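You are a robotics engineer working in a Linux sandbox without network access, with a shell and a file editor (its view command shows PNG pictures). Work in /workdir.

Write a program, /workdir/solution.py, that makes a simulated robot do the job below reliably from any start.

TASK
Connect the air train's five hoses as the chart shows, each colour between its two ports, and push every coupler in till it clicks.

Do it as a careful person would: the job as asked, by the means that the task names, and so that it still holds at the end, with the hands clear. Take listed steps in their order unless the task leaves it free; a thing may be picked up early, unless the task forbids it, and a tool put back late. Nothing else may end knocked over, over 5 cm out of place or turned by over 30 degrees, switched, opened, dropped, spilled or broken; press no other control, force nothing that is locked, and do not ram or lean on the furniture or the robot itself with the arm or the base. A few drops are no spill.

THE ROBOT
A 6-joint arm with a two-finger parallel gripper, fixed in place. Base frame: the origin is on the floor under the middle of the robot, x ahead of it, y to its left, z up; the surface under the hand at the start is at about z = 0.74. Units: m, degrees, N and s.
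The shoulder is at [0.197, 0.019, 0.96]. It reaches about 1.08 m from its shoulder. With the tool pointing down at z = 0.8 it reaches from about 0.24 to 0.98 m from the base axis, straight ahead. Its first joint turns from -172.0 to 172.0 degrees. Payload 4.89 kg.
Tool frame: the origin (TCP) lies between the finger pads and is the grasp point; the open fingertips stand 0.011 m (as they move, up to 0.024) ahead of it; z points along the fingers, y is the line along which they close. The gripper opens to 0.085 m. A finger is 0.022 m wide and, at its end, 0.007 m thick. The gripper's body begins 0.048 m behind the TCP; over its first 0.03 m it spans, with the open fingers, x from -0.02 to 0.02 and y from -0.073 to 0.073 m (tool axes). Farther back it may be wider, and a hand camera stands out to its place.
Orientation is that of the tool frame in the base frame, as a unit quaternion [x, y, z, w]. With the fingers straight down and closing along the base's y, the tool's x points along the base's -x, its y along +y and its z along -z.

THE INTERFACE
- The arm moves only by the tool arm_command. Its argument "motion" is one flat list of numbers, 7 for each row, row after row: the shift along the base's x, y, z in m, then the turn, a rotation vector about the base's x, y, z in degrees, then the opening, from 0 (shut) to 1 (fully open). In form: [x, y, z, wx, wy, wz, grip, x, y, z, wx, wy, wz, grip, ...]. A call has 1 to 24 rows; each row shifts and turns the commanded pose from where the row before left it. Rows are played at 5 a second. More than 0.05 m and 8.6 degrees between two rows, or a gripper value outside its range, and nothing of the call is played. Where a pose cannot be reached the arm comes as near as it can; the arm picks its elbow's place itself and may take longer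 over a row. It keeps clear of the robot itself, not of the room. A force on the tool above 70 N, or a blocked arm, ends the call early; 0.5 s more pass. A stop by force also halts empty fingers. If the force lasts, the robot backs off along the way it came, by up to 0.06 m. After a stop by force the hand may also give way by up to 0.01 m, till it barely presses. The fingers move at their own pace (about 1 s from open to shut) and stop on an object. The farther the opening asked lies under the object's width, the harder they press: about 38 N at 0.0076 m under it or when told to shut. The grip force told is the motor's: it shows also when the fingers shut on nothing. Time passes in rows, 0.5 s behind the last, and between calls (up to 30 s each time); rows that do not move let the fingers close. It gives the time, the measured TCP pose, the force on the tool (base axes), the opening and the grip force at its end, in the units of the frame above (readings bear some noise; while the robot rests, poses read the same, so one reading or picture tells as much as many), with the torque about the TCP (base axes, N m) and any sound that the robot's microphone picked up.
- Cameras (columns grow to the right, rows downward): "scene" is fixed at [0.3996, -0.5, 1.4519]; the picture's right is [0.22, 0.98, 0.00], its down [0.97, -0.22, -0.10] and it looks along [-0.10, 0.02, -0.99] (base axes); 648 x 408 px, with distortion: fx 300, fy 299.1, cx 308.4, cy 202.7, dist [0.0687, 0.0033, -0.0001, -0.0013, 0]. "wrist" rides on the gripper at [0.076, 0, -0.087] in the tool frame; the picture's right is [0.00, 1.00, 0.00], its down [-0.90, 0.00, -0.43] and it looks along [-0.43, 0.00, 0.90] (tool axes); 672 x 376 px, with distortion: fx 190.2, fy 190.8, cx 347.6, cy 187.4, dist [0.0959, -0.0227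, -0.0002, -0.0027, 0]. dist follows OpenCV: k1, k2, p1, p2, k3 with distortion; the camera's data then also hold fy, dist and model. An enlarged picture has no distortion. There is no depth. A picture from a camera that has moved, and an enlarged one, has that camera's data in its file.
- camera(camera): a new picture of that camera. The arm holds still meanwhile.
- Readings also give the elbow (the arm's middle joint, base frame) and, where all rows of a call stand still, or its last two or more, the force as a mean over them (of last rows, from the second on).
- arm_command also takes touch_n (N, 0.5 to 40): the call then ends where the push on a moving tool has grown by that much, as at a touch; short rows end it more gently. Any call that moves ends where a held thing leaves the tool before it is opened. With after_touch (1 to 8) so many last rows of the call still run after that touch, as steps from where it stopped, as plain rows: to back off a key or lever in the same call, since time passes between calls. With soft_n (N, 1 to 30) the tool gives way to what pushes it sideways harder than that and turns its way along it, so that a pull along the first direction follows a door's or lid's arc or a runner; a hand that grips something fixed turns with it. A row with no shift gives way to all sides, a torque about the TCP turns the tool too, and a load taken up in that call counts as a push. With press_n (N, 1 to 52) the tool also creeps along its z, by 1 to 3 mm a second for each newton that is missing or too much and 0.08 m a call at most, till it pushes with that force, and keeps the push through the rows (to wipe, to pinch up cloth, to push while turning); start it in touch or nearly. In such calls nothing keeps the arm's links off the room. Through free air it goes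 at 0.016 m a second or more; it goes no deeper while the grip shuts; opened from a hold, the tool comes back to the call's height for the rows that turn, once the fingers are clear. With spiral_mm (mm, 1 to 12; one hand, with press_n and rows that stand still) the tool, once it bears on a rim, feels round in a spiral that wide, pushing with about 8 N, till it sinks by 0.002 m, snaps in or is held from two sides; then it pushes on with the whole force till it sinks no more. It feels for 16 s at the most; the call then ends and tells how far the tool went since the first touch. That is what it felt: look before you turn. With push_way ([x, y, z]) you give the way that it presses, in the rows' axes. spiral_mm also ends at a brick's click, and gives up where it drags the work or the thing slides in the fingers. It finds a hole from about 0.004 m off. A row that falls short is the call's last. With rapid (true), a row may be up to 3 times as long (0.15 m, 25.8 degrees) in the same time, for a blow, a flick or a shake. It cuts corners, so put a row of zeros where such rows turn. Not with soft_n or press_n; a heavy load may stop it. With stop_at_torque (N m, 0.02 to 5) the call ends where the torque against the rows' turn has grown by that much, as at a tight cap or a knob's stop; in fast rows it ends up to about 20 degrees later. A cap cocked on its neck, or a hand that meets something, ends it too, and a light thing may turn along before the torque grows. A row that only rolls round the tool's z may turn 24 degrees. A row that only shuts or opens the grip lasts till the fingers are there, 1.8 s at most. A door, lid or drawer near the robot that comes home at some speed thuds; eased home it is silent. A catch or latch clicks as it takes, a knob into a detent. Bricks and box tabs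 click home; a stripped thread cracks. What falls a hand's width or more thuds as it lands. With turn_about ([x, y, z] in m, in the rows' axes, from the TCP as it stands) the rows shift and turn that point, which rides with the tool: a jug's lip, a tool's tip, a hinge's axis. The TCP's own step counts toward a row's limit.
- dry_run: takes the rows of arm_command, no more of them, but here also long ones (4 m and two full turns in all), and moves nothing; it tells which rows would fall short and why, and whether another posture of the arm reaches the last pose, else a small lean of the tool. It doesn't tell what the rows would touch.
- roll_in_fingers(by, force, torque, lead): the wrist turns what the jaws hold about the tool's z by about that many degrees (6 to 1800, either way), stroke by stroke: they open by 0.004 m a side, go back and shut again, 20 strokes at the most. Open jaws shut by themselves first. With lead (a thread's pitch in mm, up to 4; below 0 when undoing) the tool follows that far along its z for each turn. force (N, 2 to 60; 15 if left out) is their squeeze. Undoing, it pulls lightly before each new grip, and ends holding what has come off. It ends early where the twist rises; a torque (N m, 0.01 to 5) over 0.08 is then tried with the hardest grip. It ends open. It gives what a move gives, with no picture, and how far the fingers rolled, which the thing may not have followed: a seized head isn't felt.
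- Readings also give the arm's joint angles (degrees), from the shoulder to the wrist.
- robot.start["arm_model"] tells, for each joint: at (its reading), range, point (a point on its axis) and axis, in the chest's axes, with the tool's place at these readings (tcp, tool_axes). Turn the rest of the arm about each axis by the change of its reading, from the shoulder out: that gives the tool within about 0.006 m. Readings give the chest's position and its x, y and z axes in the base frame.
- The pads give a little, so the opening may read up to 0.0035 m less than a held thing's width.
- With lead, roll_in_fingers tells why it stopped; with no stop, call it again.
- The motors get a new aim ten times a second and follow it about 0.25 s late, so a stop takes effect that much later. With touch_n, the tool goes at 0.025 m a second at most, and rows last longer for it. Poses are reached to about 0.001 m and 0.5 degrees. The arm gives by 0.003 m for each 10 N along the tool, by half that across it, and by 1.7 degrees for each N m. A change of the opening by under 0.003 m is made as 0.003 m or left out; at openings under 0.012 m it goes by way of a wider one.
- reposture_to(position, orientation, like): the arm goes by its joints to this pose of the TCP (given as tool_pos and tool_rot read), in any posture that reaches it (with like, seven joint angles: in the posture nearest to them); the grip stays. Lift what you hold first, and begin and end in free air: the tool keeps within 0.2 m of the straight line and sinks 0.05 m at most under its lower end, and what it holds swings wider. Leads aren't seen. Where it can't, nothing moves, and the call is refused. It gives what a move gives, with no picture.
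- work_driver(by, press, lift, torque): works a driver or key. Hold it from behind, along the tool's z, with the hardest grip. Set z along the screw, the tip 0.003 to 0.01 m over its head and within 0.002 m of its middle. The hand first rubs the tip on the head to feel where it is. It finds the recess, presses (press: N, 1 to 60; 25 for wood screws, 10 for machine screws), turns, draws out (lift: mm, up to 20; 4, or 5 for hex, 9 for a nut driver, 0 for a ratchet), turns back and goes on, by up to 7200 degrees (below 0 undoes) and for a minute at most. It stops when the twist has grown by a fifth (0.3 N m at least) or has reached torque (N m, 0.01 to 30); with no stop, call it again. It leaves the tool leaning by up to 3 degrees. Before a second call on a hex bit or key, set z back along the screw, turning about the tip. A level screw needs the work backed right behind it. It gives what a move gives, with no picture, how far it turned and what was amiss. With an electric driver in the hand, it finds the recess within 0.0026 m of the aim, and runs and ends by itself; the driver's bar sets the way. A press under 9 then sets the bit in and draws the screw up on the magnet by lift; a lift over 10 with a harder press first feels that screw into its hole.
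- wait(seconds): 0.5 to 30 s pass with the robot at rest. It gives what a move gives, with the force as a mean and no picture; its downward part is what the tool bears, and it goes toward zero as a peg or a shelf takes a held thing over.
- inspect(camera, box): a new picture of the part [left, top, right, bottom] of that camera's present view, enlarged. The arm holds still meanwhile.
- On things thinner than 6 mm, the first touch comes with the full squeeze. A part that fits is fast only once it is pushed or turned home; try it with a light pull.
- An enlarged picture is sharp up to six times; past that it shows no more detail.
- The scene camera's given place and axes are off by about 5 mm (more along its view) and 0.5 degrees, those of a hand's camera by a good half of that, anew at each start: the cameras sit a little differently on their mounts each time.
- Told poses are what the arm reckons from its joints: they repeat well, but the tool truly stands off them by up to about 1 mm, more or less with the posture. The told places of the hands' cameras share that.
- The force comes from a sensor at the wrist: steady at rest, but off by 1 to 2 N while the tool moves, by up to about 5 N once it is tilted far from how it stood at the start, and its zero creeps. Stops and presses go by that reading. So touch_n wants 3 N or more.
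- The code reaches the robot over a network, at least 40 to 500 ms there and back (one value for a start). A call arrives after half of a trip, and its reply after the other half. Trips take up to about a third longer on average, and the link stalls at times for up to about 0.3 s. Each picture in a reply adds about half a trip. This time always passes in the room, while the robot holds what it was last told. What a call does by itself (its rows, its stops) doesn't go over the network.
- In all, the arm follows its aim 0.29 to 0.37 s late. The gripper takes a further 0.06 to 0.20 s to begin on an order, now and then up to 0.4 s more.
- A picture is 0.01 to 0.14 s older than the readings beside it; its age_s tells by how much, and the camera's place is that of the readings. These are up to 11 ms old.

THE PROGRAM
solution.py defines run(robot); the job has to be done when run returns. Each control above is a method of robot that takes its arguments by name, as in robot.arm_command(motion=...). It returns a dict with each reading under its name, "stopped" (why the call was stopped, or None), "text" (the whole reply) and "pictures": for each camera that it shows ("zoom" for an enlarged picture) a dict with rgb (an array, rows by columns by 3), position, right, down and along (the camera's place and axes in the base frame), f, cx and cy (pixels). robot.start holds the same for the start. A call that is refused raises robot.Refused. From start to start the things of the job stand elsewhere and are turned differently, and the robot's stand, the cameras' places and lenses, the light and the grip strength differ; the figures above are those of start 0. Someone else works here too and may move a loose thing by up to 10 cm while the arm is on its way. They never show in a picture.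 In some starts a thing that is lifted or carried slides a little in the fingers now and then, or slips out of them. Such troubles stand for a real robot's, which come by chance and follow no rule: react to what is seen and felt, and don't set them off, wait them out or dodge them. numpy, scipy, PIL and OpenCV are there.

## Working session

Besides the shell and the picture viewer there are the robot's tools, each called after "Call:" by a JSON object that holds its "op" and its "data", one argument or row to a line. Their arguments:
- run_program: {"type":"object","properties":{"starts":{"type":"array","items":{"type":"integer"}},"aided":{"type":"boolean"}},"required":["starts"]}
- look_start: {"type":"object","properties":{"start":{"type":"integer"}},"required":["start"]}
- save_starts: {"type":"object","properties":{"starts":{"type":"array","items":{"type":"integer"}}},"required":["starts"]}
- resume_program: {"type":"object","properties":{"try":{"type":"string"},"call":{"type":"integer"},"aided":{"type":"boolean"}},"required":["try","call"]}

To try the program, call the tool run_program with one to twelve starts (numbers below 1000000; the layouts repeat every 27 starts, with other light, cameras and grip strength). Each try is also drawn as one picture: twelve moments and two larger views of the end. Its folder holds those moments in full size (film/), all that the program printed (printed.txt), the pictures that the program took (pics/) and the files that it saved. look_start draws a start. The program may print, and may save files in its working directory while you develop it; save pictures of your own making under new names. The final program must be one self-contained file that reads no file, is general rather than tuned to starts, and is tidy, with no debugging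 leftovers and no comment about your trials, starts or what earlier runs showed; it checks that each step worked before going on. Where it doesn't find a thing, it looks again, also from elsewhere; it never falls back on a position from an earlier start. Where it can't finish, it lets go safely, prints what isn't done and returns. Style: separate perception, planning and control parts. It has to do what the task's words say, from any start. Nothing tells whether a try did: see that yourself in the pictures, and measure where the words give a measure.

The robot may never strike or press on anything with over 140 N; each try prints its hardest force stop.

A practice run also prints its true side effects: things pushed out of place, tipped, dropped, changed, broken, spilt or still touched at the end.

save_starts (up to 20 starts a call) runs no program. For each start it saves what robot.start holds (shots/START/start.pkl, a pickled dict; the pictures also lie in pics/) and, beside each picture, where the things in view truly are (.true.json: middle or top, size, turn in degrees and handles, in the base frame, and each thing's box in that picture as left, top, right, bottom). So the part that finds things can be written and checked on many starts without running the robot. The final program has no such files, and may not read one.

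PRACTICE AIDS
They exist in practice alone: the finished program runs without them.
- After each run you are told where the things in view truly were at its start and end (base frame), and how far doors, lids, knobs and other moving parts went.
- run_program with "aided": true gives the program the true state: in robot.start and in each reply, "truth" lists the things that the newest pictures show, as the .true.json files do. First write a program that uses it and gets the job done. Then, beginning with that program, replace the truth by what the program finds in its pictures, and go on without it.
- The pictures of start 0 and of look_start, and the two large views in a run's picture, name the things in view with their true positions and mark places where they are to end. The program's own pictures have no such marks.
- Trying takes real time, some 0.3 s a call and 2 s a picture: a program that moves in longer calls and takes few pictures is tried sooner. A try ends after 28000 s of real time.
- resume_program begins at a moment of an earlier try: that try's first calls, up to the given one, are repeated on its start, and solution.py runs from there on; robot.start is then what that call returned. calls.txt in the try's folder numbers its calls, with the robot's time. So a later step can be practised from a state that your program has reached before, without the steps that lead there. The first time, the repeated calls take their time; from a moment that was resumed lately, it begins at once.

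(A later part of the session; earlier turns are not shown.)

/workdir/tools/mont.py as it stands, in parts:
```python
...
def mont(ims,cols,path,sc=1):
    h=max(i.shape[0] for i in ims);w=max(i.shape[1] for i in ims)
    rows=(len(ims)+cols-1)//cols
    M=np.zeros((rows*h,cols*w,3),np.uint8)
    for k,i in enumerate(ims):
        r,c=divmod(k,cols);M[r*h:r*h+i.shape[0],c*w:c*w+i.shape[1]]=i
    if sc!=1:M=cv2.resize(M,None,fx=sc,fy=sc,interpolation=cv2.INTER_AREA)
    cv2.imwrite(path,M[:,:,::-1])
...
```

View /workdir/view/scene0.png

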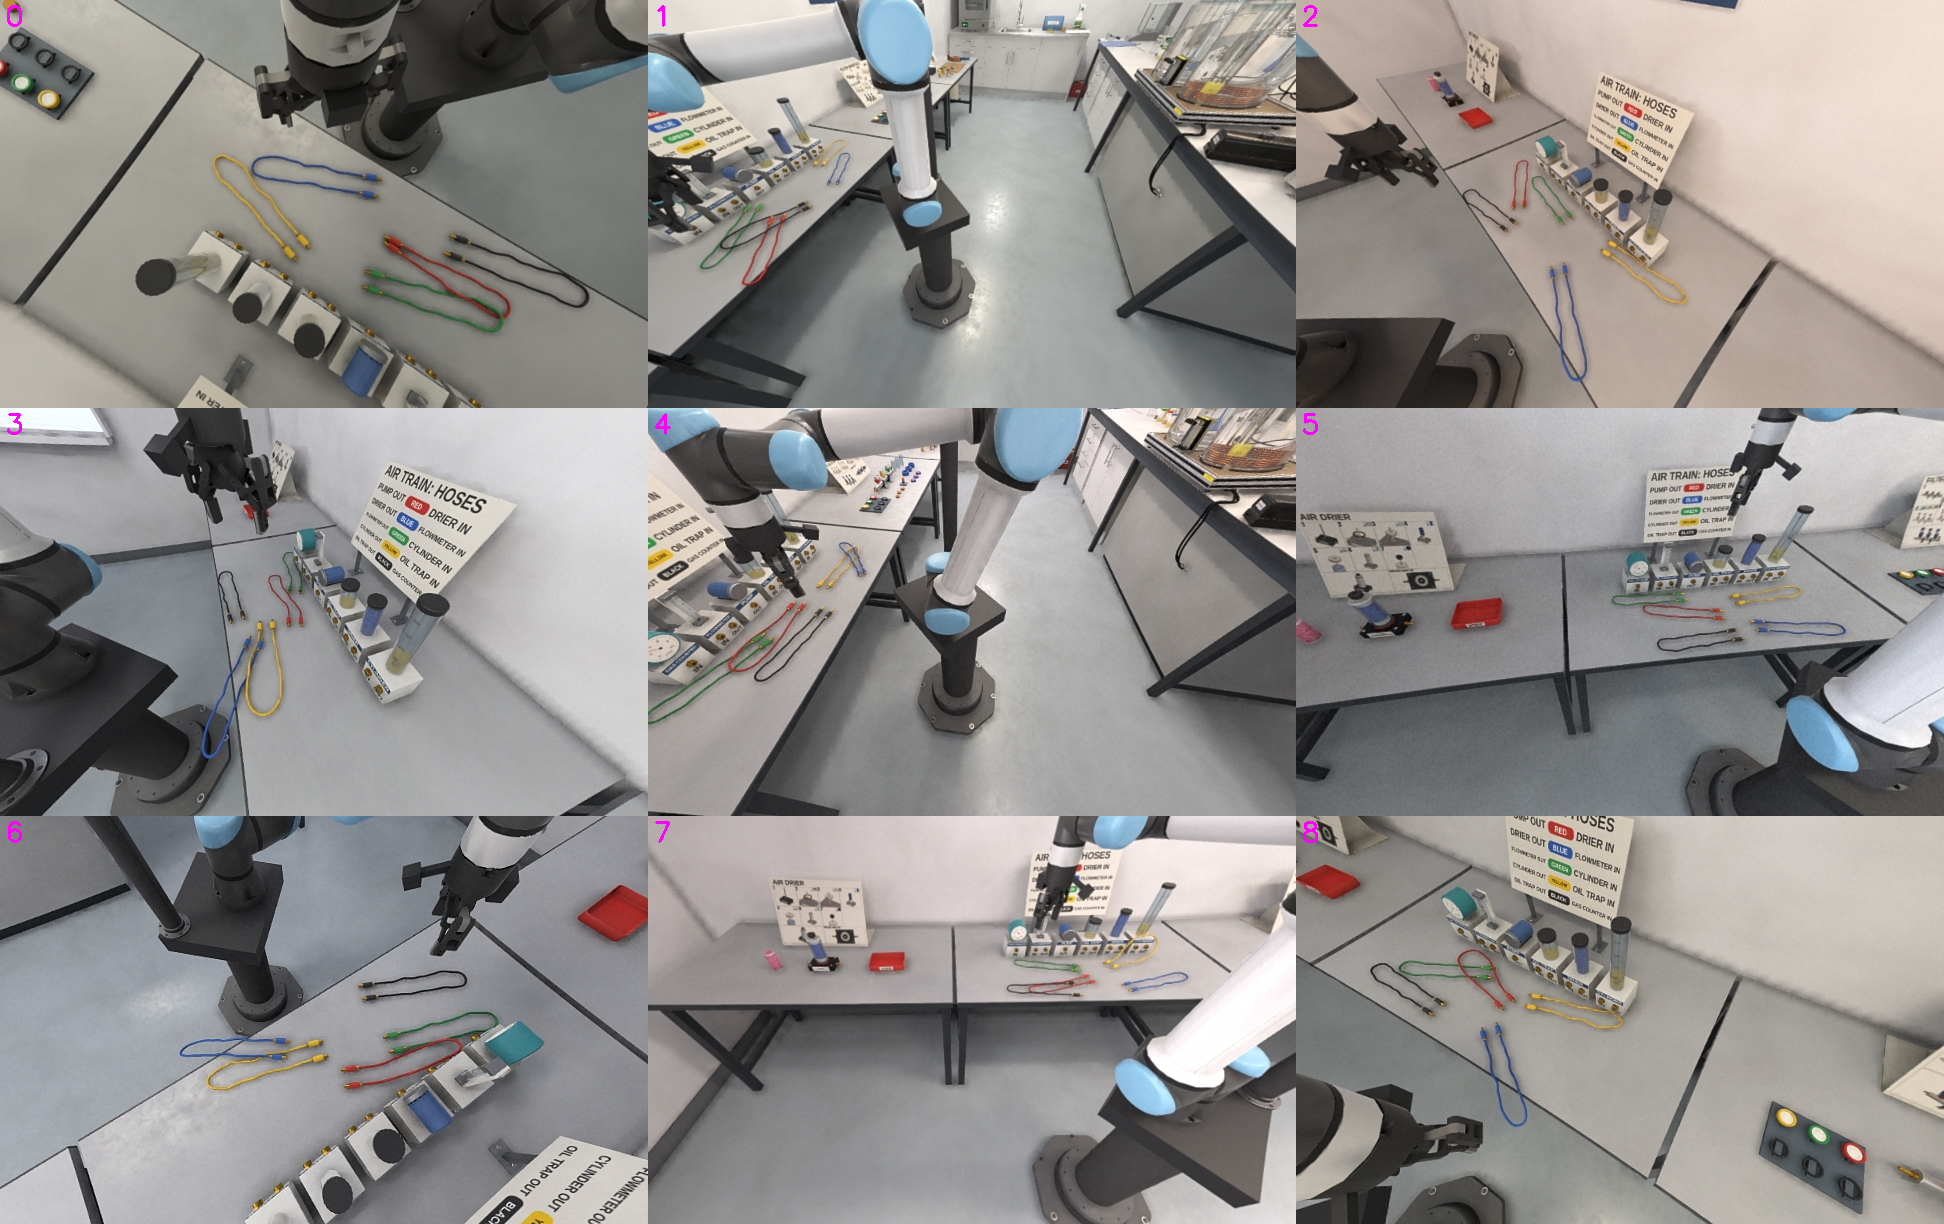

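View /workdir/view/wrist0.png

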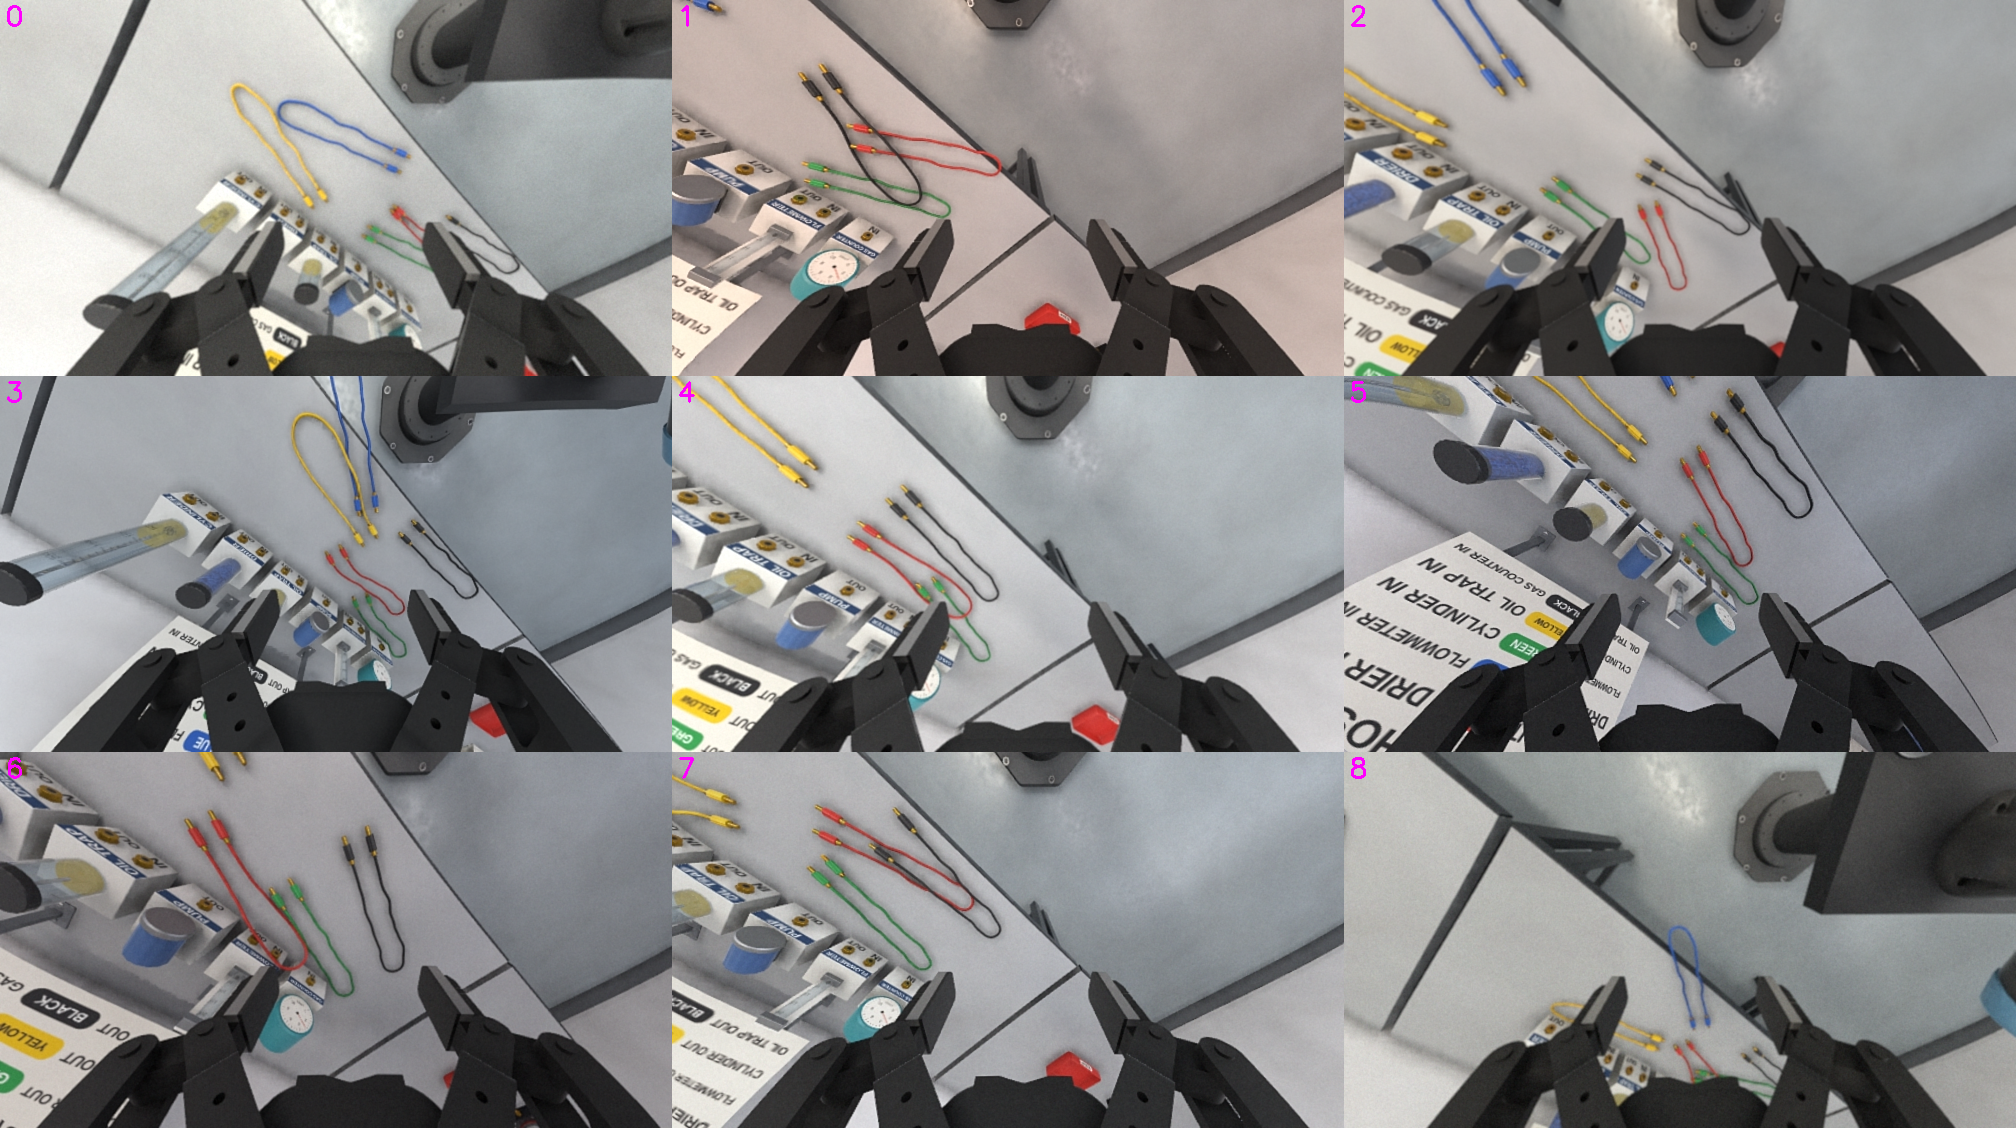

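View /workdir/view/scene1.png

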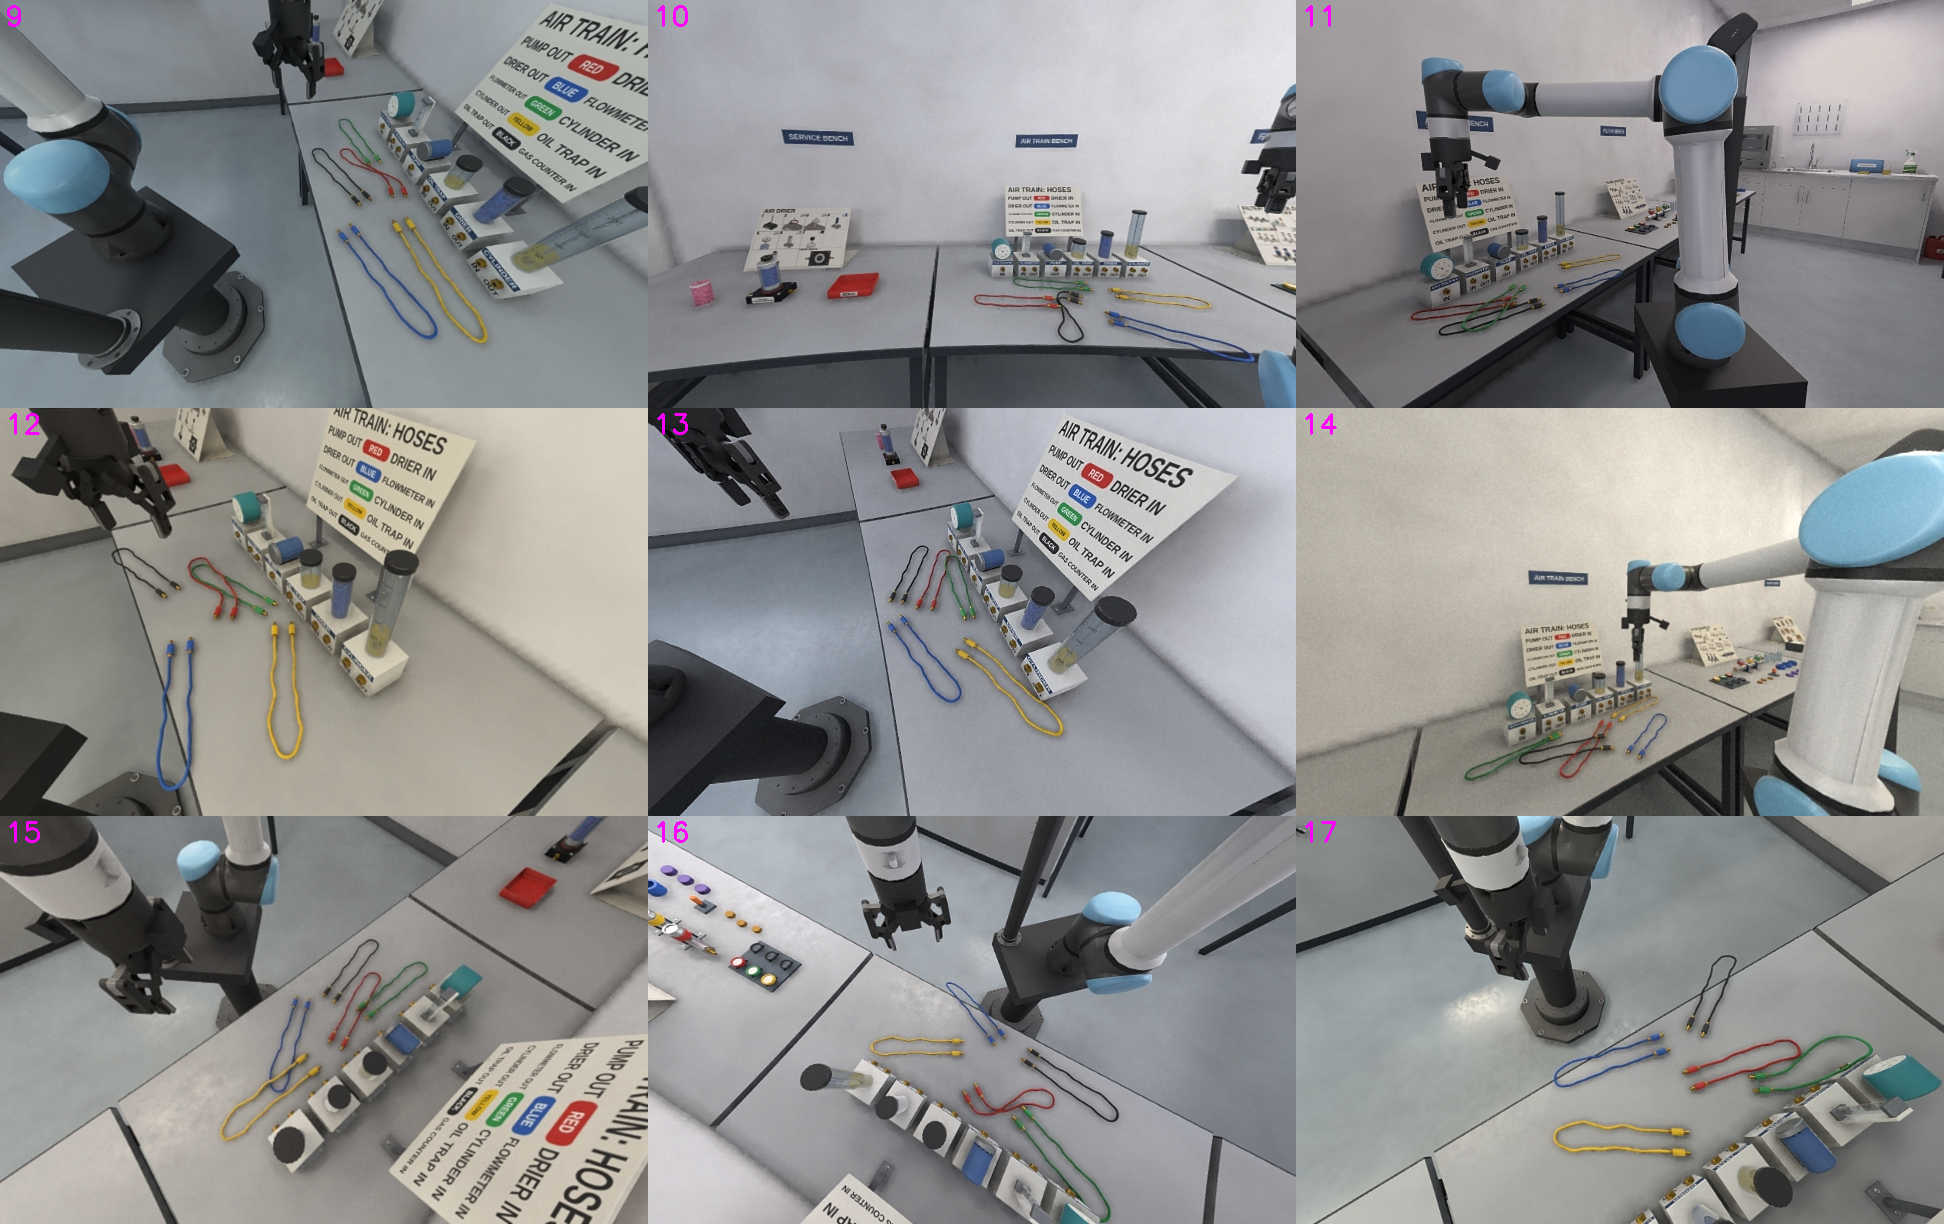

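View /workdir/view/scene2.png

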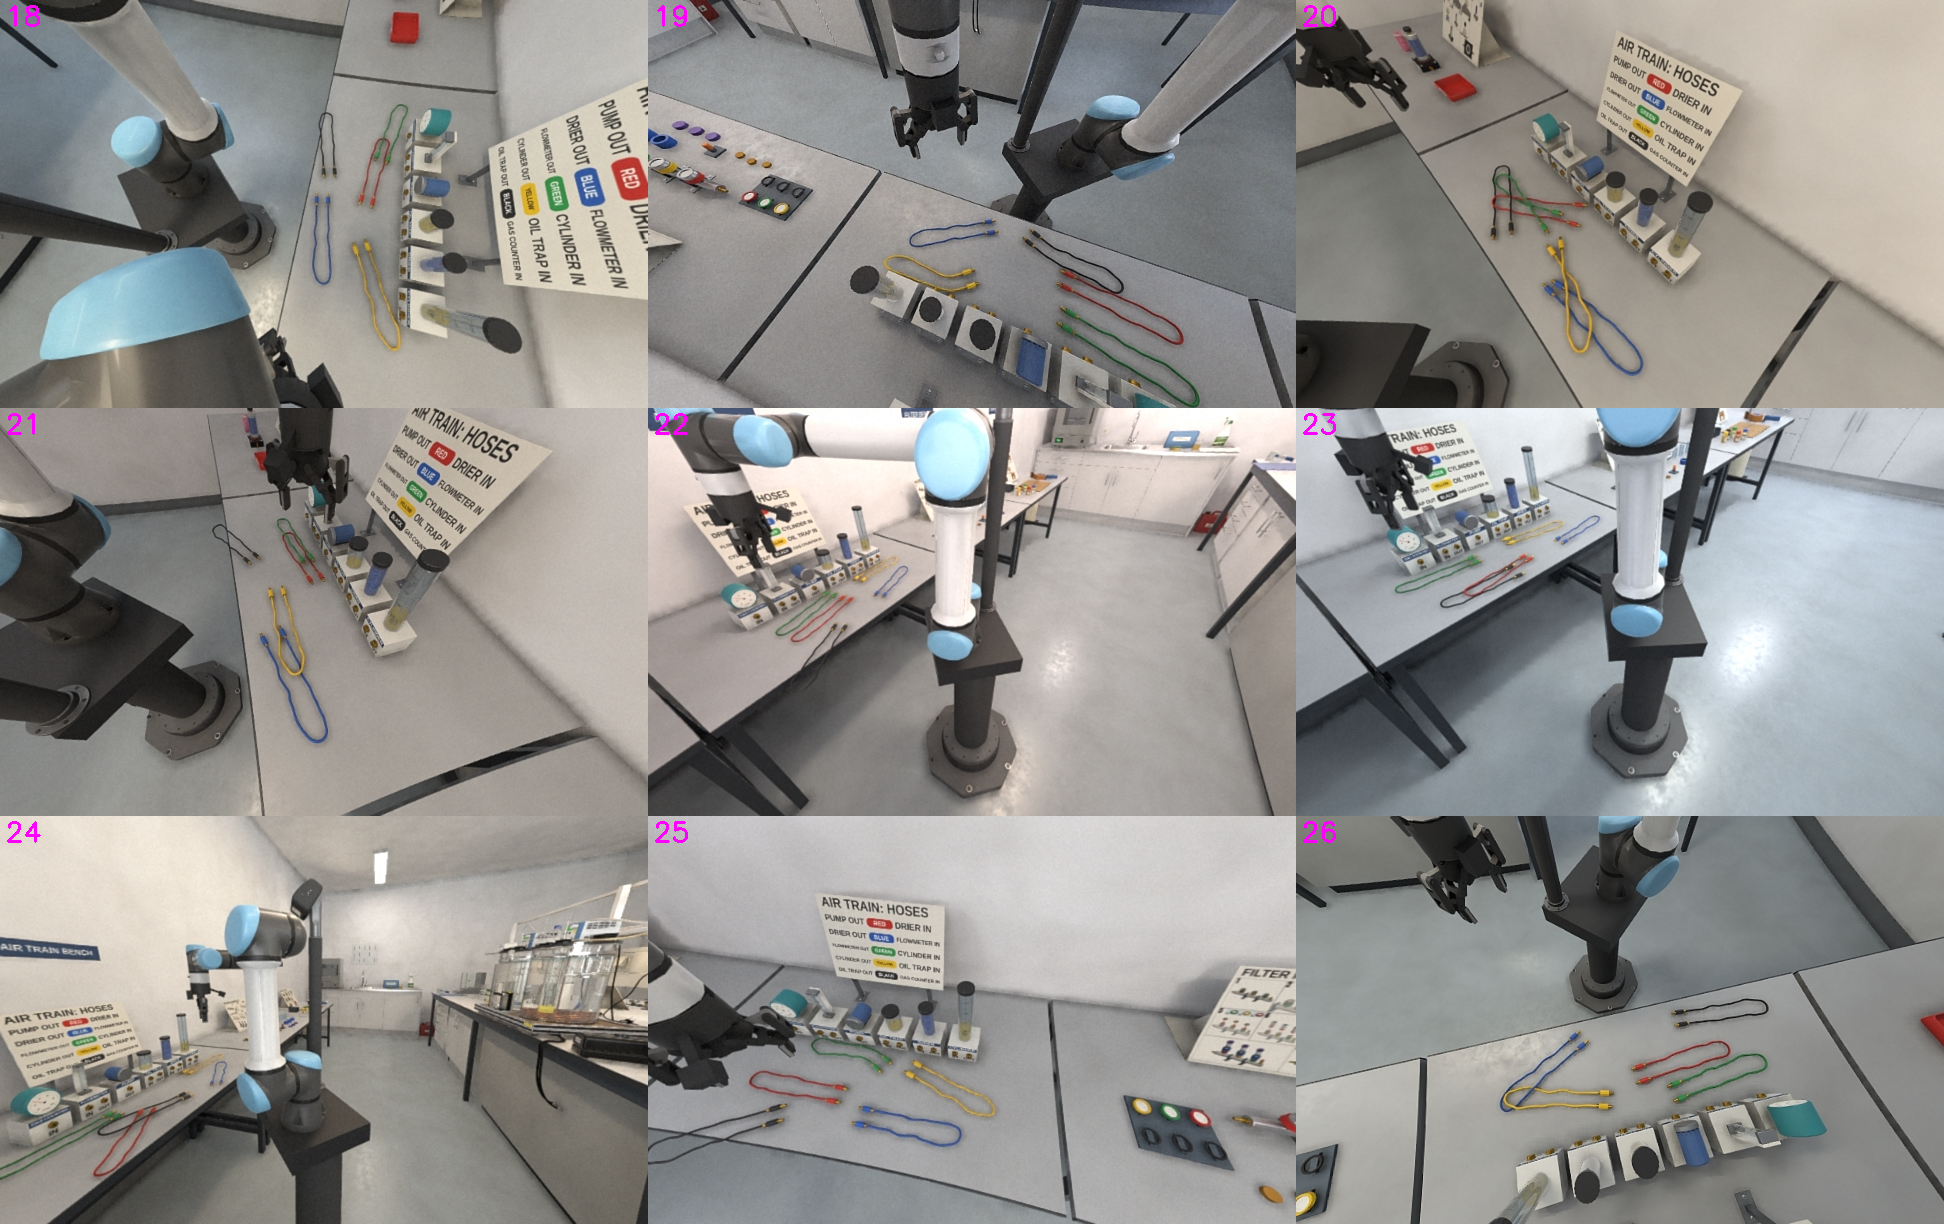

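```bash
cd /workdir; python3 -c "
import pickle,json,numpy as np
for s in range(27):
    T={}
    for c in('scene','wrist'):
        for t in json.load(open(f'shots/{s}/pics/000_{c}.true.json'))['things']:
            if 'coupler' in t['name']: T[(t['name'][:3],tuple(t['centre']))]=t
    print(s,' '.join(f\"{k[0]}({k[1][0]:.2f},{k[1][1]:.2f}{'' if k[1][2]==0.747 else ','+str(k[1][2])},{t['yaw']:.0f}{'' if t['tilt']==90 else '/'+str(t['tilt'])})\" for k,t in sorted(T.items())))
"; cat shots/0/pics/000_wrist.json
```

```text
0 bla(0.48,-0.16,146) bla(0.52,-0.19,-35) blu(0.30,-0.32,-24) blu(0.34,-0.34,156) gre(0.52,-0.37,-29) gre(0.55,-0.39,-31) red(0.46,-0.31,-43) red(0.47,-0.32,-44) yel(0.41,-0.51,-63) yel(0.43,-0.55,120)
1 bla(0.47,-0.29,109) bla(0.48,-0.33,110) blu(0.32,-0.43,-21) blu(0.36,-0.44,160) gre(0.63,-0.39,160) gre(0.67,-0.40,-21) red(0.55,-0.27,177) red(0.59,-0.28,-15) yel(0.37,-0.63,159) yel(0.40,-0.65,160)
2 bla(0.47,-0.24,146) bla(0.51,-0.27,-35) blu(0.31,-0.46,-71) blu(0.32,-0.50,111) gre(0.52,-0.45,129) gre(0.54,-0.48,-52) red(0.58,-0.24,-78) red(0.59,-0.28,105) yel(0.39,-0.63,167) yel(0.42,-0.66,153)
3 bla(0.38,-0.21,138) bla(0.41,-0.24,-43) blu(0.33,-0.33,0.748,96/89) blu(0.33,-0.37,102) gre(0.60,-0.33,110) gre(0.62,-0.37,-72) red(0.45,-0.40,140) red(0.47,-0.44,-88) yel(0.39,-0.33,123) yel(0.42,-0.36,-64)
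4 bla(0.40,-0.29,125) bla(0.42,-0.33,-55) blu(0.19,-0.46,0.748,156/87) blu(0.21,-0.46,0.748,164/88) gre(0.60,-0.28,115) gre(0.62,-0.32,-70) red(0.47,-0.39,-47) red(0.50,-0.42,138) yel(0.34,-0.45,130) yel(0.37,-0.48,131)
5 bla(0.35,-0.22,138) bla(0.38,-0.25,-43) blu(0.29,-0.31,-55) blu(0.32,-0.34,126) gre(0.59,-0.28,132) gre(0.62,-0.31,-49) red(0.43,-0.28,-60) red(0.46,-0.31,123) yel(0.40,-0.41,-42) yel(0.43,-0.44,142)
6 bla(0.49,-0.23,111) bla(0.50,-0.27,-70) blu(0.28,-0.48,0.748,91/87) blu(0.28,-0.44,0.748,92/87) gre(0.57,-0.37,116) gre(0.59,-0.41,-65) red(0.47,-0.48,-72) red(0.48,-0.52,-73) yel(0.37,-0.43,-63) yel(0.39,-0.47,120)
7 bla(0.44,-0.31,119) bla(0.49,-0.38,0.748,12/87) blu(0.28,-0.51,-30) blu(0.32,-0.53,151) gre(0.52,-0.48,122) gre(0.54,-0.51,-58) red(0.43,-0.44,150) red(0.47,-0.47,-28) yel(0.41,-0.62,158) yel(0.45,-0.64,161)
8 bla(0.61,-0.25,132) bla(0.64,-0.28,-49) blu(0.49,-0.40,99) blu(0.50,-0.44,101) gre(0.70,-0.41,166) gre(0.74,-0.43,-3) red(0.58,-0.45,140) red(0.60,-0.49,-99) yel(0.55,-0.55,168) yel(0.59,-0.56,156)
9 bla(0.50,-0.39,155) bla(0.54,-0.41,-26) blu(0.36,-0.42,-26) blu(0.40,-0.44,155) gre(0.69,-0.34,142) gre(0.72,-0.37,-38) red(0.59,-0.47,125) red(0.62,-0.51,-75) yel(0.48,-0.53,-42) yel(0.51,-0.56,141)
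10 bla(0.55,-0.33,101) bla(0.56,-0.37,-80) blu(0.43,-0.31,113) blu(0.45,-0.35,113) gre(0.54,-0.45,129) gre(0.57,-0.48,-52) red(0.60,-0.25,0.748,140) red(0.63,-0.28,134) yel(0.44,-0.49,-55) yel(0.46,-0.52,129)
11 bla(0.46,-0.34,114) bla(0.47,-0.38,-67) blu(0.37,-0.43,-64) blu(0.39,-0.47,118) gre(0.52,-0.48,0.748,-9) gre(0.56,-0.50,-24) red(0.55,-0.36,-85) red(0.56,-0.40,98) yel(0.35,-0.65,-72) yel(0.37,-0.69,111)
12 bla(0.53,-0.13,-28) bla(0.56,-0.15,-27) blu(0.36,-0.26,115) blu(0.38,-0.29,117) gre(0.52,-0.41,158) gre(0.56,-0.43,-24) red(0.49,-0.31,103) red(0.50,-0.35,0.748,37) yel(0.47,-0.47,-75) yel(0.48,-0.51,108)
13 bla(0.54,-0.26,104) bla(0.55,-0.30,-77) blu(0.43,-0.33,-27) blu(0.47,-0.34,154) gre(0.57,-0.51,131) gre(0.59,-0.53,125) red(0.55,-0.35,103) red(0.56,-0.40,107) yel(0.44,-0.56,-25) yel(0.48,-0.56,174)
14 bla(0.56,-0.27,0.748,-21/86) bla(0.59,-0.32,0.753,-170/91) blu(0.44,-0.26,-21) blu(0.48,-0.28,160) gre(0.76,-0.29,0.748,111/87) gre(0.77,-0.30,-43) red(0.58,-0.40,-12) red(0.61,-0.41,-7) yel(0.54,-0.46,-53) yel(0.57,-0.47,157)
15 bla(0.43,-0.23,149) bla(0.47,-0.25,-32) blu(0.33,-0.27,-11) blu(0.37,-0.28,170) gre(0.55,-0.28,0.748,44/87) gre(0.57,-0.30,-46) red(0.45,-0.39,-30) red(0.49,-0.41,155) yel(0.37,-0.46,0.748,9/87) yel(0.41,-0.50,-53)
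16 bla(0.34,-0.22,129) bla(0.37,-0.25,-51) blu(0.25,-0.30,0.748,107/88) blu(0.27,-0.34,109) gre(0.51,-0.31,118) gre(0.53,-0.34,-64) red(0.41,-0.43,106) red(0.42,-0.47,112) yel(0.24,-0.46,-18) yel(0.28,-0.47,165)
17 bla(0.56,-0.31,0.748,-8/88) bla(0.60,-0.32,-14) blu(0.47,-0.37,122) blu(0.49,-0.40,122) gre(0.73,-0.41,113) gre(0.74,-0.44,-73) red(0.57,-0.43,-63) red(0.59,-0.47,-56) yel(0.56,-0.59,-82) yel(0.57,-0.63,102)
18 bla(0.48,-0.21,-33) bla(0.52,-0.24,-33) blu(0.40,-0.29,-36) blu(0.43,-0.32,145) gre(0.70,-0.27,0.748,15/86) gre(0.72,-0.31,124) red(0.53,-0.38,-89) red(0.56,-0.41,130) yel(0.41,-0.51,177) yel(0.45,-0.52,165)
19 bla(0.26,-0.29,113) bla(0.27,-0.33,-69) blu(0.16,-0.42,-14) blu(0.20,-0.43,167) gre(0.50,-0.34,128) gre(0.52,-0.38,-52) red(0.41,-0.28,-51) red(0.44,-0.31,132) yel(0.28,-0.56,174) yel(0.33,-0.57,173)
20 bla(0.43,-0.28,107) bla(0.45,-0.33,0.748,-16/84) blu(0.27,-0.48,-40) blu(0.28,-0.51,155) gre(0.46,-0.43,131) gre(0.52,-0.46,0.748,145/94) red(0.48,-0.52,-13) red(0.55,-0.53,-1) yel(0.38,-0.47,0.748,-15/94) yel(0.41,-0.49,0.748,-86/88)
21 bla(0.48,-0.16,-16/89) bla(0.52,-0.18,-19) blu(0.24,-0.41,-32) blu(0.29,-0.44,147) gre(0.58,-0.34,142) gre(0.61,-0.36,143) red(0.51,-0.41,-34) red(0.54,-0.44,151) yel(0.39,-0.33,132) yel(0.42,-0.36,135)
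22 bla(0.48,-0.22,0.748,-15/88) bla(0.52,-0.23,-19) blu(0.33,-0.42,-29) blu(0.37,-0.44,152) gre(0.55,-0.47,149) gre(0.59,-0.49,-31) red(0.48,-0.41,-34) red(0.52,-0.43,148) yel(0.43,-0.58,-55) yel(0.47,-0.60,150)
23 bla(0.47,-0.30,126) bla(0.51,-0.35,-45) blu(0.30,-0.53,-40) blu(0.34,-0.56,141) gre(0.65,-0.39,130) gre(0.68,-0.42,-51) red(0.44,-0.40,-42) red(0.47,-0.42,-42) yel(0.54,-0.53,-57) yel(0.56,-0.57,127)
24 bla(0.39,-0.45,119) bla(0.41,-0.49,147) blu(0.24,-0.52,-15) blu(0.28,-0.53,166) gre(0.61,-0.44,131) gre(0.64,-0.47,-50) red(0.51,-0.41,-31) red(0.55,-0.42,-67) yel(0.36,-0.72,-47) yel(0.39,-0.75,136)
25 bla(0.51,-0.34,0.748,-12/89) bla(0.55,-0.35,-17) blu(0.37,-0.53,-46) blu(0.40,-0.56,135) gre(0.51,-0.64,106) gre(0.52,-0.68,-76) red(0.48,-0.49,-48) red(0.51,-0.52,135) yel(0.43,-0.71,-65) yel(0.45,-0.75,118)
26 bla(0.48,-0.30,131) bla(0.50,-0.33,-50) blu(0.23,-0.54,165) blu(0.27,-0.56,161) gre(0.56,-0.51,142) gre(0.59,-0.54,-39) red(0.45,-0.52,-42) red(0.48,-0.55,140) yel(0.40,-0.64,120) yel(0.42,-0.67,118)
{"position": [0.1798, -0.4437, 1.1888], "right": [-0.0009, 1.0, 0.0007], "down": [0.9024, 0.0004, 0.4309], "along": [0.4309, 0.001, -0.9024], "f": 190.2, "cx": 347.6, "cy": 187.4, "fy": 190.8, "dist": [0.0959, -0.0227, -0.0002, -0.0027, 0], "model": "radial", "age_s": 0.023}
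```

```bash
cd /workdir; cat > tools/base.py <<'E'
import pickle, numpy as np, cv2
from scipy.spatial.transform import Rotation as Rot
UP=np.array([0,0,1.])
def hd(a): a=np.radians(a); return np.array([np.cos(a),np.sin(a),0])
def frame(heading,tilt,front=True):
    f=hd(heading);t=np.radians(tilt)
    z=np.sin(t)*f-np.cos(t)*UP; x=np.cos(t)*f+np.sin(t)*UP
    if not front:x=-x
    return np.c_[x,np.cross(z,x),z]
class Arm:
    def __init__(s,r):
        s.r=r;s.st=r.start;s.p=np.array(r.start['tool_pos']);s.R=Rot.from_quat(r.start['tool_rot']).as_matrix();s.g=min(1,r.start['finger_gap']/0.085);s.n=0
    def rows(s,p,R,g,step=0.04,ang=8):
        d=p-s.p;w=Rot.from_matrix(R@s.R.T).as_rotvec(degrees=True)
        n=int(max(1,np.ceil(np.linalg.norm(d)/step),np.ceil(np.linalg.norm(w)/ang)))
        return [[*(d/n),*(w/n),g]]*n
    def go(s,p=None,R=None,g=None,step=0.04,ang=8,hold=0,**kw):
        p=s.p if p is None else np.array(p,float);R=s.R if R is None else R;g=s.g if g is None else g
        rows=s.rows(p,R,g,step,ang)+[[0]*6+[g]]*hold
        while rows:
            s.st=s.r.arm_command(motion=[float(v) for r in rows[:24] for v in r],**kw);rows=rows[24:]
            if s.st['stopped']:break
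        s.p,s.R,s.g=p,R,g
        m=np.array(s.st['tool_pos']);mR=Rot.from_quat(s.st['tool_rot']).as_matrix()
        print('go',p.round(4),'err',((m-p)*1e3).round(1),np.round(Rot.from_matrix(mR@R.T).as_rotvec(degrees=True),1),s.st['stopped'],'F',s.st['contact_force'],s.st['moment'],'gap',s.st['finger_gap'],s.st['finger_force'],s.st['joint angles'],list(s.st.get('pictures',{})))
        if s.st['stopped']: s.p,s.R=m,mR;print(s.st['text'])
        return s.st
    def save(s,o,name):
        o=dict(o);o['pose']=(s.st['tool_pos'],s.st['tool_rot'])
        pickle.dump(o,open(f'{name}.pkl','wb'))
    def pic(s,name,cam='wrist',box=None):
        o=s.r.camera(camera=cam) if box is None else s.r.inspect(camera=cam,box=[int(b) for b in box])
        s.save(o,name);return o
E
cat tools/base.py > solution.py; cat >> solution.py <<'E'
def run(robot):
    a=Arm(robot)
    print([m for m in dir(robot) if not m.startswith('_')])
    h=-46;f=hd(h);l=hd(h+90);c=np.array([0.60,-0.46,0.775])
    st=a.go(c-0.15*f+[0,0,0.28],frame(h,0,False));print(st['text'],st.keys())
    o=a.pic('a');print(o['text'],o.keys())
    o=a.pic('az',box=[168,94,504,282]);print(o['text'],{k:(v if k!='rgb' else v.shape) for k,v in o['pictures']['zoom'].items()})
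    o=a.pic('s',cam='scene',box=[200,100,500,400]);print(o['text'],{k:(v if k!='rgb' else v.shape) for k,v in o['pictures']['zoom'].items()})
    a.go(c-0.15*f+[0,0,0.14],frame(h,30,False))
    a.pic('b');a.pic('bz',box=[168,60,504,248]);a.pic('bzz',box=[280,110,392,173]);a.pic('bf',box=[0,0,672,376])
    a.go(g=0.3,hold=5)
    a.pic('c');a.pic('s2',cam='scene')
E
```

```text
(no output)
```

Call:
{"op": "run_program", "data": {
  "starts": [0],
  "aided": true
}}

```text
start 0: the program ran to its end; ended at 9 s after 12 calls; force stops 0; side effects: none; picture: runs/004_start0/film.png
truly, at the start (base frame, m): red hose middle [0.571, -0.2, 0.745]; red coupler middle [0.456, -0.31, 0.747], turned -43.0 degrees; red coupler middle [0.47, -0.318, 0.747], turned -44.0 degrees; blue hose middle [0.256, -0.474, 0.744]; blue coupler middle [0.301, -0.321, 0.747], turned -24.0 degrees; blue coupler middle [0.339, -0.338, 0.747], turned 156.0 degrees; green hose middle [0.613, -0.241, 0.745]; green coupler middle [0.519, -0.371, 0.747], turned -29.0 degrees; green coupler middle [0.552, -0.386, 0.747], turned -31.0 degrees; yellow hose middle [0.283, -0.606, 0.744]; yellow coupler middle [0.412, -0.512, 0.747], turned -63.0 degrees; yellow coupler middle [0.432, -0.549, 0.747], turned 120.0 degrees; black hose middle [0.591, -0.044, 0.744]; black coupler middle [0.484, -0.163, 0.747], turned 146.0 degrees; black coupler middle [0.519, -0.187, 0.747], turned -35.0 degrees
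truly, at the end (base frame, m): red hose middle [0.571, -0.2, 0.745]; red coupler middle [0.456, -0.31, 0.747], turned -43.0 degrees; red coupler middle [0.47, -0.318, 0.747], turned -44.0 degrees; blue hose middle [0.256, -0.474, 0.744]; blue coupler middle [0.301, -0.321, 0.747], turned -24.0 degrees; blue coupler middle [0.339, -0.338, 0.747], turned 156.0 degrees; green hose middle [0.613, -0.241, 0.745]; green coupler middle [0.519, -0.371, 0.747], turned -29.0 degrees; green coupler middle [0.552, -0.386, 0.747], turned -31.0 degrees; yellow hose middle [0.283, -0.606, 0.744]; yellow coupler middle [0.412, -0.512, 0.747], turned -63.0 degrees; yellow coupler middle [0.432, -0.549, 0.747], turned 120.0 degrees; black hose middle [0.591, -0.044, 0.744]
['Refused', 'start']
go [ 0.4958 -0.3521  1.055 ] err [0.3 0.5 0.2] [ 0.1 -0.  -0. ] None F [-0.2, 0.0, 0.0] [0.01, -0.02, -0.01] gap 0.0851 0.1 [-52.8, 8.2, 0.0, 94.0, 102.2, 89.9, -6.8] []
time: 2.3
tool_pos: [0.4961, -0.3516, 1.0552]
tool_rot: [0.391, 0.921, 0.001, 0.0]
contact_force: [-0.2, 0.0, 0.0]
moment: [0.01, -0.02, -0.01]
finger_gap: 0.0851
finger_force: 0.1
joint angles: [-52.8, 8.2, 0.0, 94.0, 102.2, 89.9, -6.8]
elbow: [0.1018, -0.0441, 1.3812]
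joints allow a turn about the tool's z of: [180.0, -160.0]
chest position: [-0.0, -0.0, 0.96]
chest axes: [[1.0, 0.0001, 0.0], [-0.0001, 1.0, 0.0], [0.0, 0.0, 1.0]] dict_keys(['stopped', 'text', 'time', 'tool_pos', 'tool_rot', 'contact_force', 'moment', 'finger_gap', 'finger_force', 'joint angles', 'elbow', "joints allow a turn about the tool's z of", 'chest position', 'chest axes', 'truth', 'pictures'])
taken dict_keys(['stopped', 'text', 'taken', 'truth', 'pictures'])
2.06 times; it has an f, cx and cy of its own {'position': array([ 0.4422, -0.2978,  1.1425]), 'right': array([0.7186, 0.6954, 0.0017]), 'down': array([ 0.6274, -0.6495,  0.4294]), 'along': array([ 0.2997, -0.3076, -0.9031]), 'f': 391.6, 'cx': 354.8, 'cy': 187.6, 'age_s': 0.043, 'rgb': (378, 672, 3)}
1.40 times; it has an f, cx and cy of its own {'position': array([ 0.3996, -0.5   ,  1.4519]), 'right': array([0.22  , 0.9755, 0.    ]), 'down': array([ 0.9705, -0.2189, -0.101 ]), 'along': array([-0.0985,  0.0222, -0.9949]), 'f': 418.6, 'cx': 268.3, 'cy': 142.3, 'age_s': 0.117, 'rgb': (411, 648, 3)}
go [ 0.4958 -0.3521  0.915 ] err [-0.4 -0.2  0.9] [-0.1  0.1  0. ] None F [-0.4, -0.3, 0.8] [0.1, -0.02, 0.04] gap 0.0851 0.1 [-54.8, 11.1, 0.0, 129.1, 169.9, 85.6, -7.7] []
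go [ 0.4958 -0.3521  0.915 ] err [-0.3 -0.2  0.5] [-0.1  0.1  0. ] None F [-0.2, -0.2, 0.8] [0.09, 0.0, 0.04] gap 0.0255 0.0 [-54.8, 11.2, 0.0, 129.1, 170.0, 85.6, -7.7] []
```

```bash
cd /workdir; ls -R runs/004_start0 | head -60; cat runs/004_start0/calls.txt
```

```text
runs/004_start0:
a.pkl
az.pkl
b.pkl
bf.pkl
bz.pkl
bzz.pkl
c.pkl
calls.txt
film
film.png
pics
printed.txt
s.pkl
s2.pkl
solution.py

runs/004_start0/film:
00_0s.png
01_0s.png
02_5s.png
03_5s.png
04_5s.png
05_5s.png
06_8s.png
07_8s.png
08_8s.png
09_8s.png
10_9s.png
11_9s.png

runs/004_start0/pics:
000_scene.json
000_scene.png
000_wrist.json
000_wrist.png
002_wrist.json
002_wrist.png
003_zoom.json
003_zoom.png
004_zoom.json
004_zoom.png
006_wrist.json
006_wrist.png
007_zoom.json
007_zoom.png
008_zoom.json
008_zoom.png
009_zoom.json
009_zoom.png
012_wrist.json
012_wrist.png
013_scene.json
013_scene.png
1 2.3 s arm_command
2 2.4 s camera
3 2.6 s inspect
4 2.8 s inspect
5 4.5 s arm_command
6 4.6 s camera
7 4.8 s inspect
8 5.0 s inspect
9 5.2 s inspect
10 8.1 s arm_command
11 8.2 s camera
12 8.4 s camera
```

View /workdir/runs/004_start0/film.png

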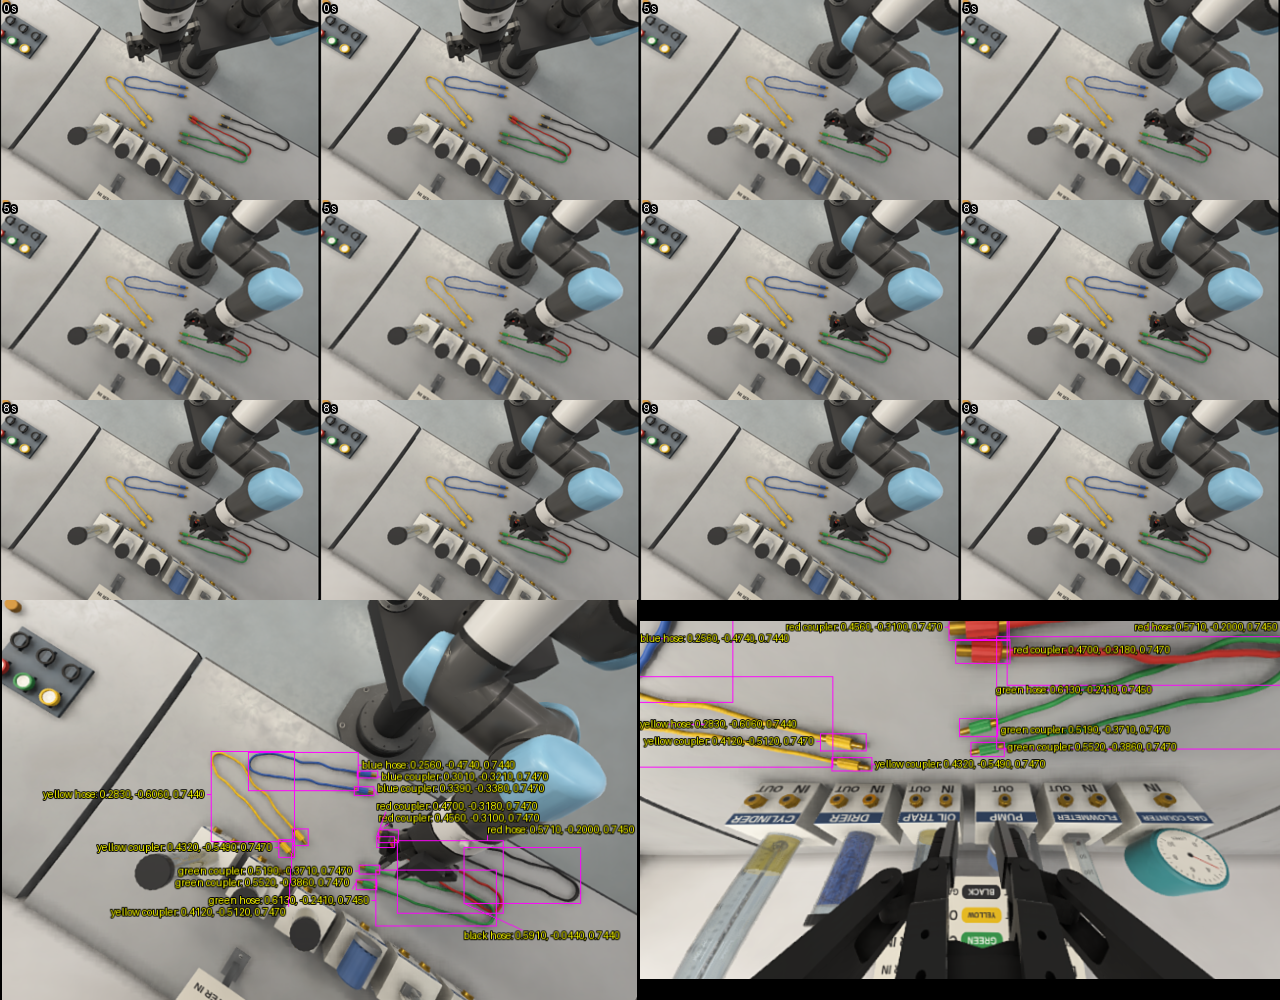

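```bash
cd /workdir; cat > tools/show.py <<'E'
import sys,cv2,numpy as np
sys.path.insert(0,'tools');from mont import mont
mont([cv2.imread(f)[:,:,::-1] for f in sys.argv[3:]],int(sys.argv[2]),sys.argv[1])
E
python3 tools/show.py view/a.png 2 runs/004_start0/pics/{002_wrist,003_zoom,006_wrist,007_zoom,008_zoom,009_zoom}.png; cat runs/004_start0/pics/00{7,8,9}_zoom.json
```

```text
{"position": [0.4187, -0.2744, 0.9523], "right": [0.7178, 0.6962, 0.0001], "down": [0.3942, -0.4065, 0.8242], "along": [0.5739, -0.5916, -0.5662], "f": 394.0, "cx": 354.9, "cy": 253.6, "age_s": 0.032}{"position": [0.4187, -0.2744, 0.9522], "right": [0.7178, 0.6962, 0.0002], "down": [0.3942, -0.4066, 0.8241], "along": [0.5739, -0.5916, -0.5663], "f": 1152.6, "cx": 403.6, "cy": 461.8, "age_s": 0.046}{"position": [0.4187, -0.2744, 0.9522], "right": [0.7178, 0.6962, 0.0002], "down": [0.3943, -0.4067, 0.824], "along": [0.5738, -0.5915, -0.5665], "f": 195.8, "cx": 348.9, "cy": 187.3, "age_s": 0.037}
```

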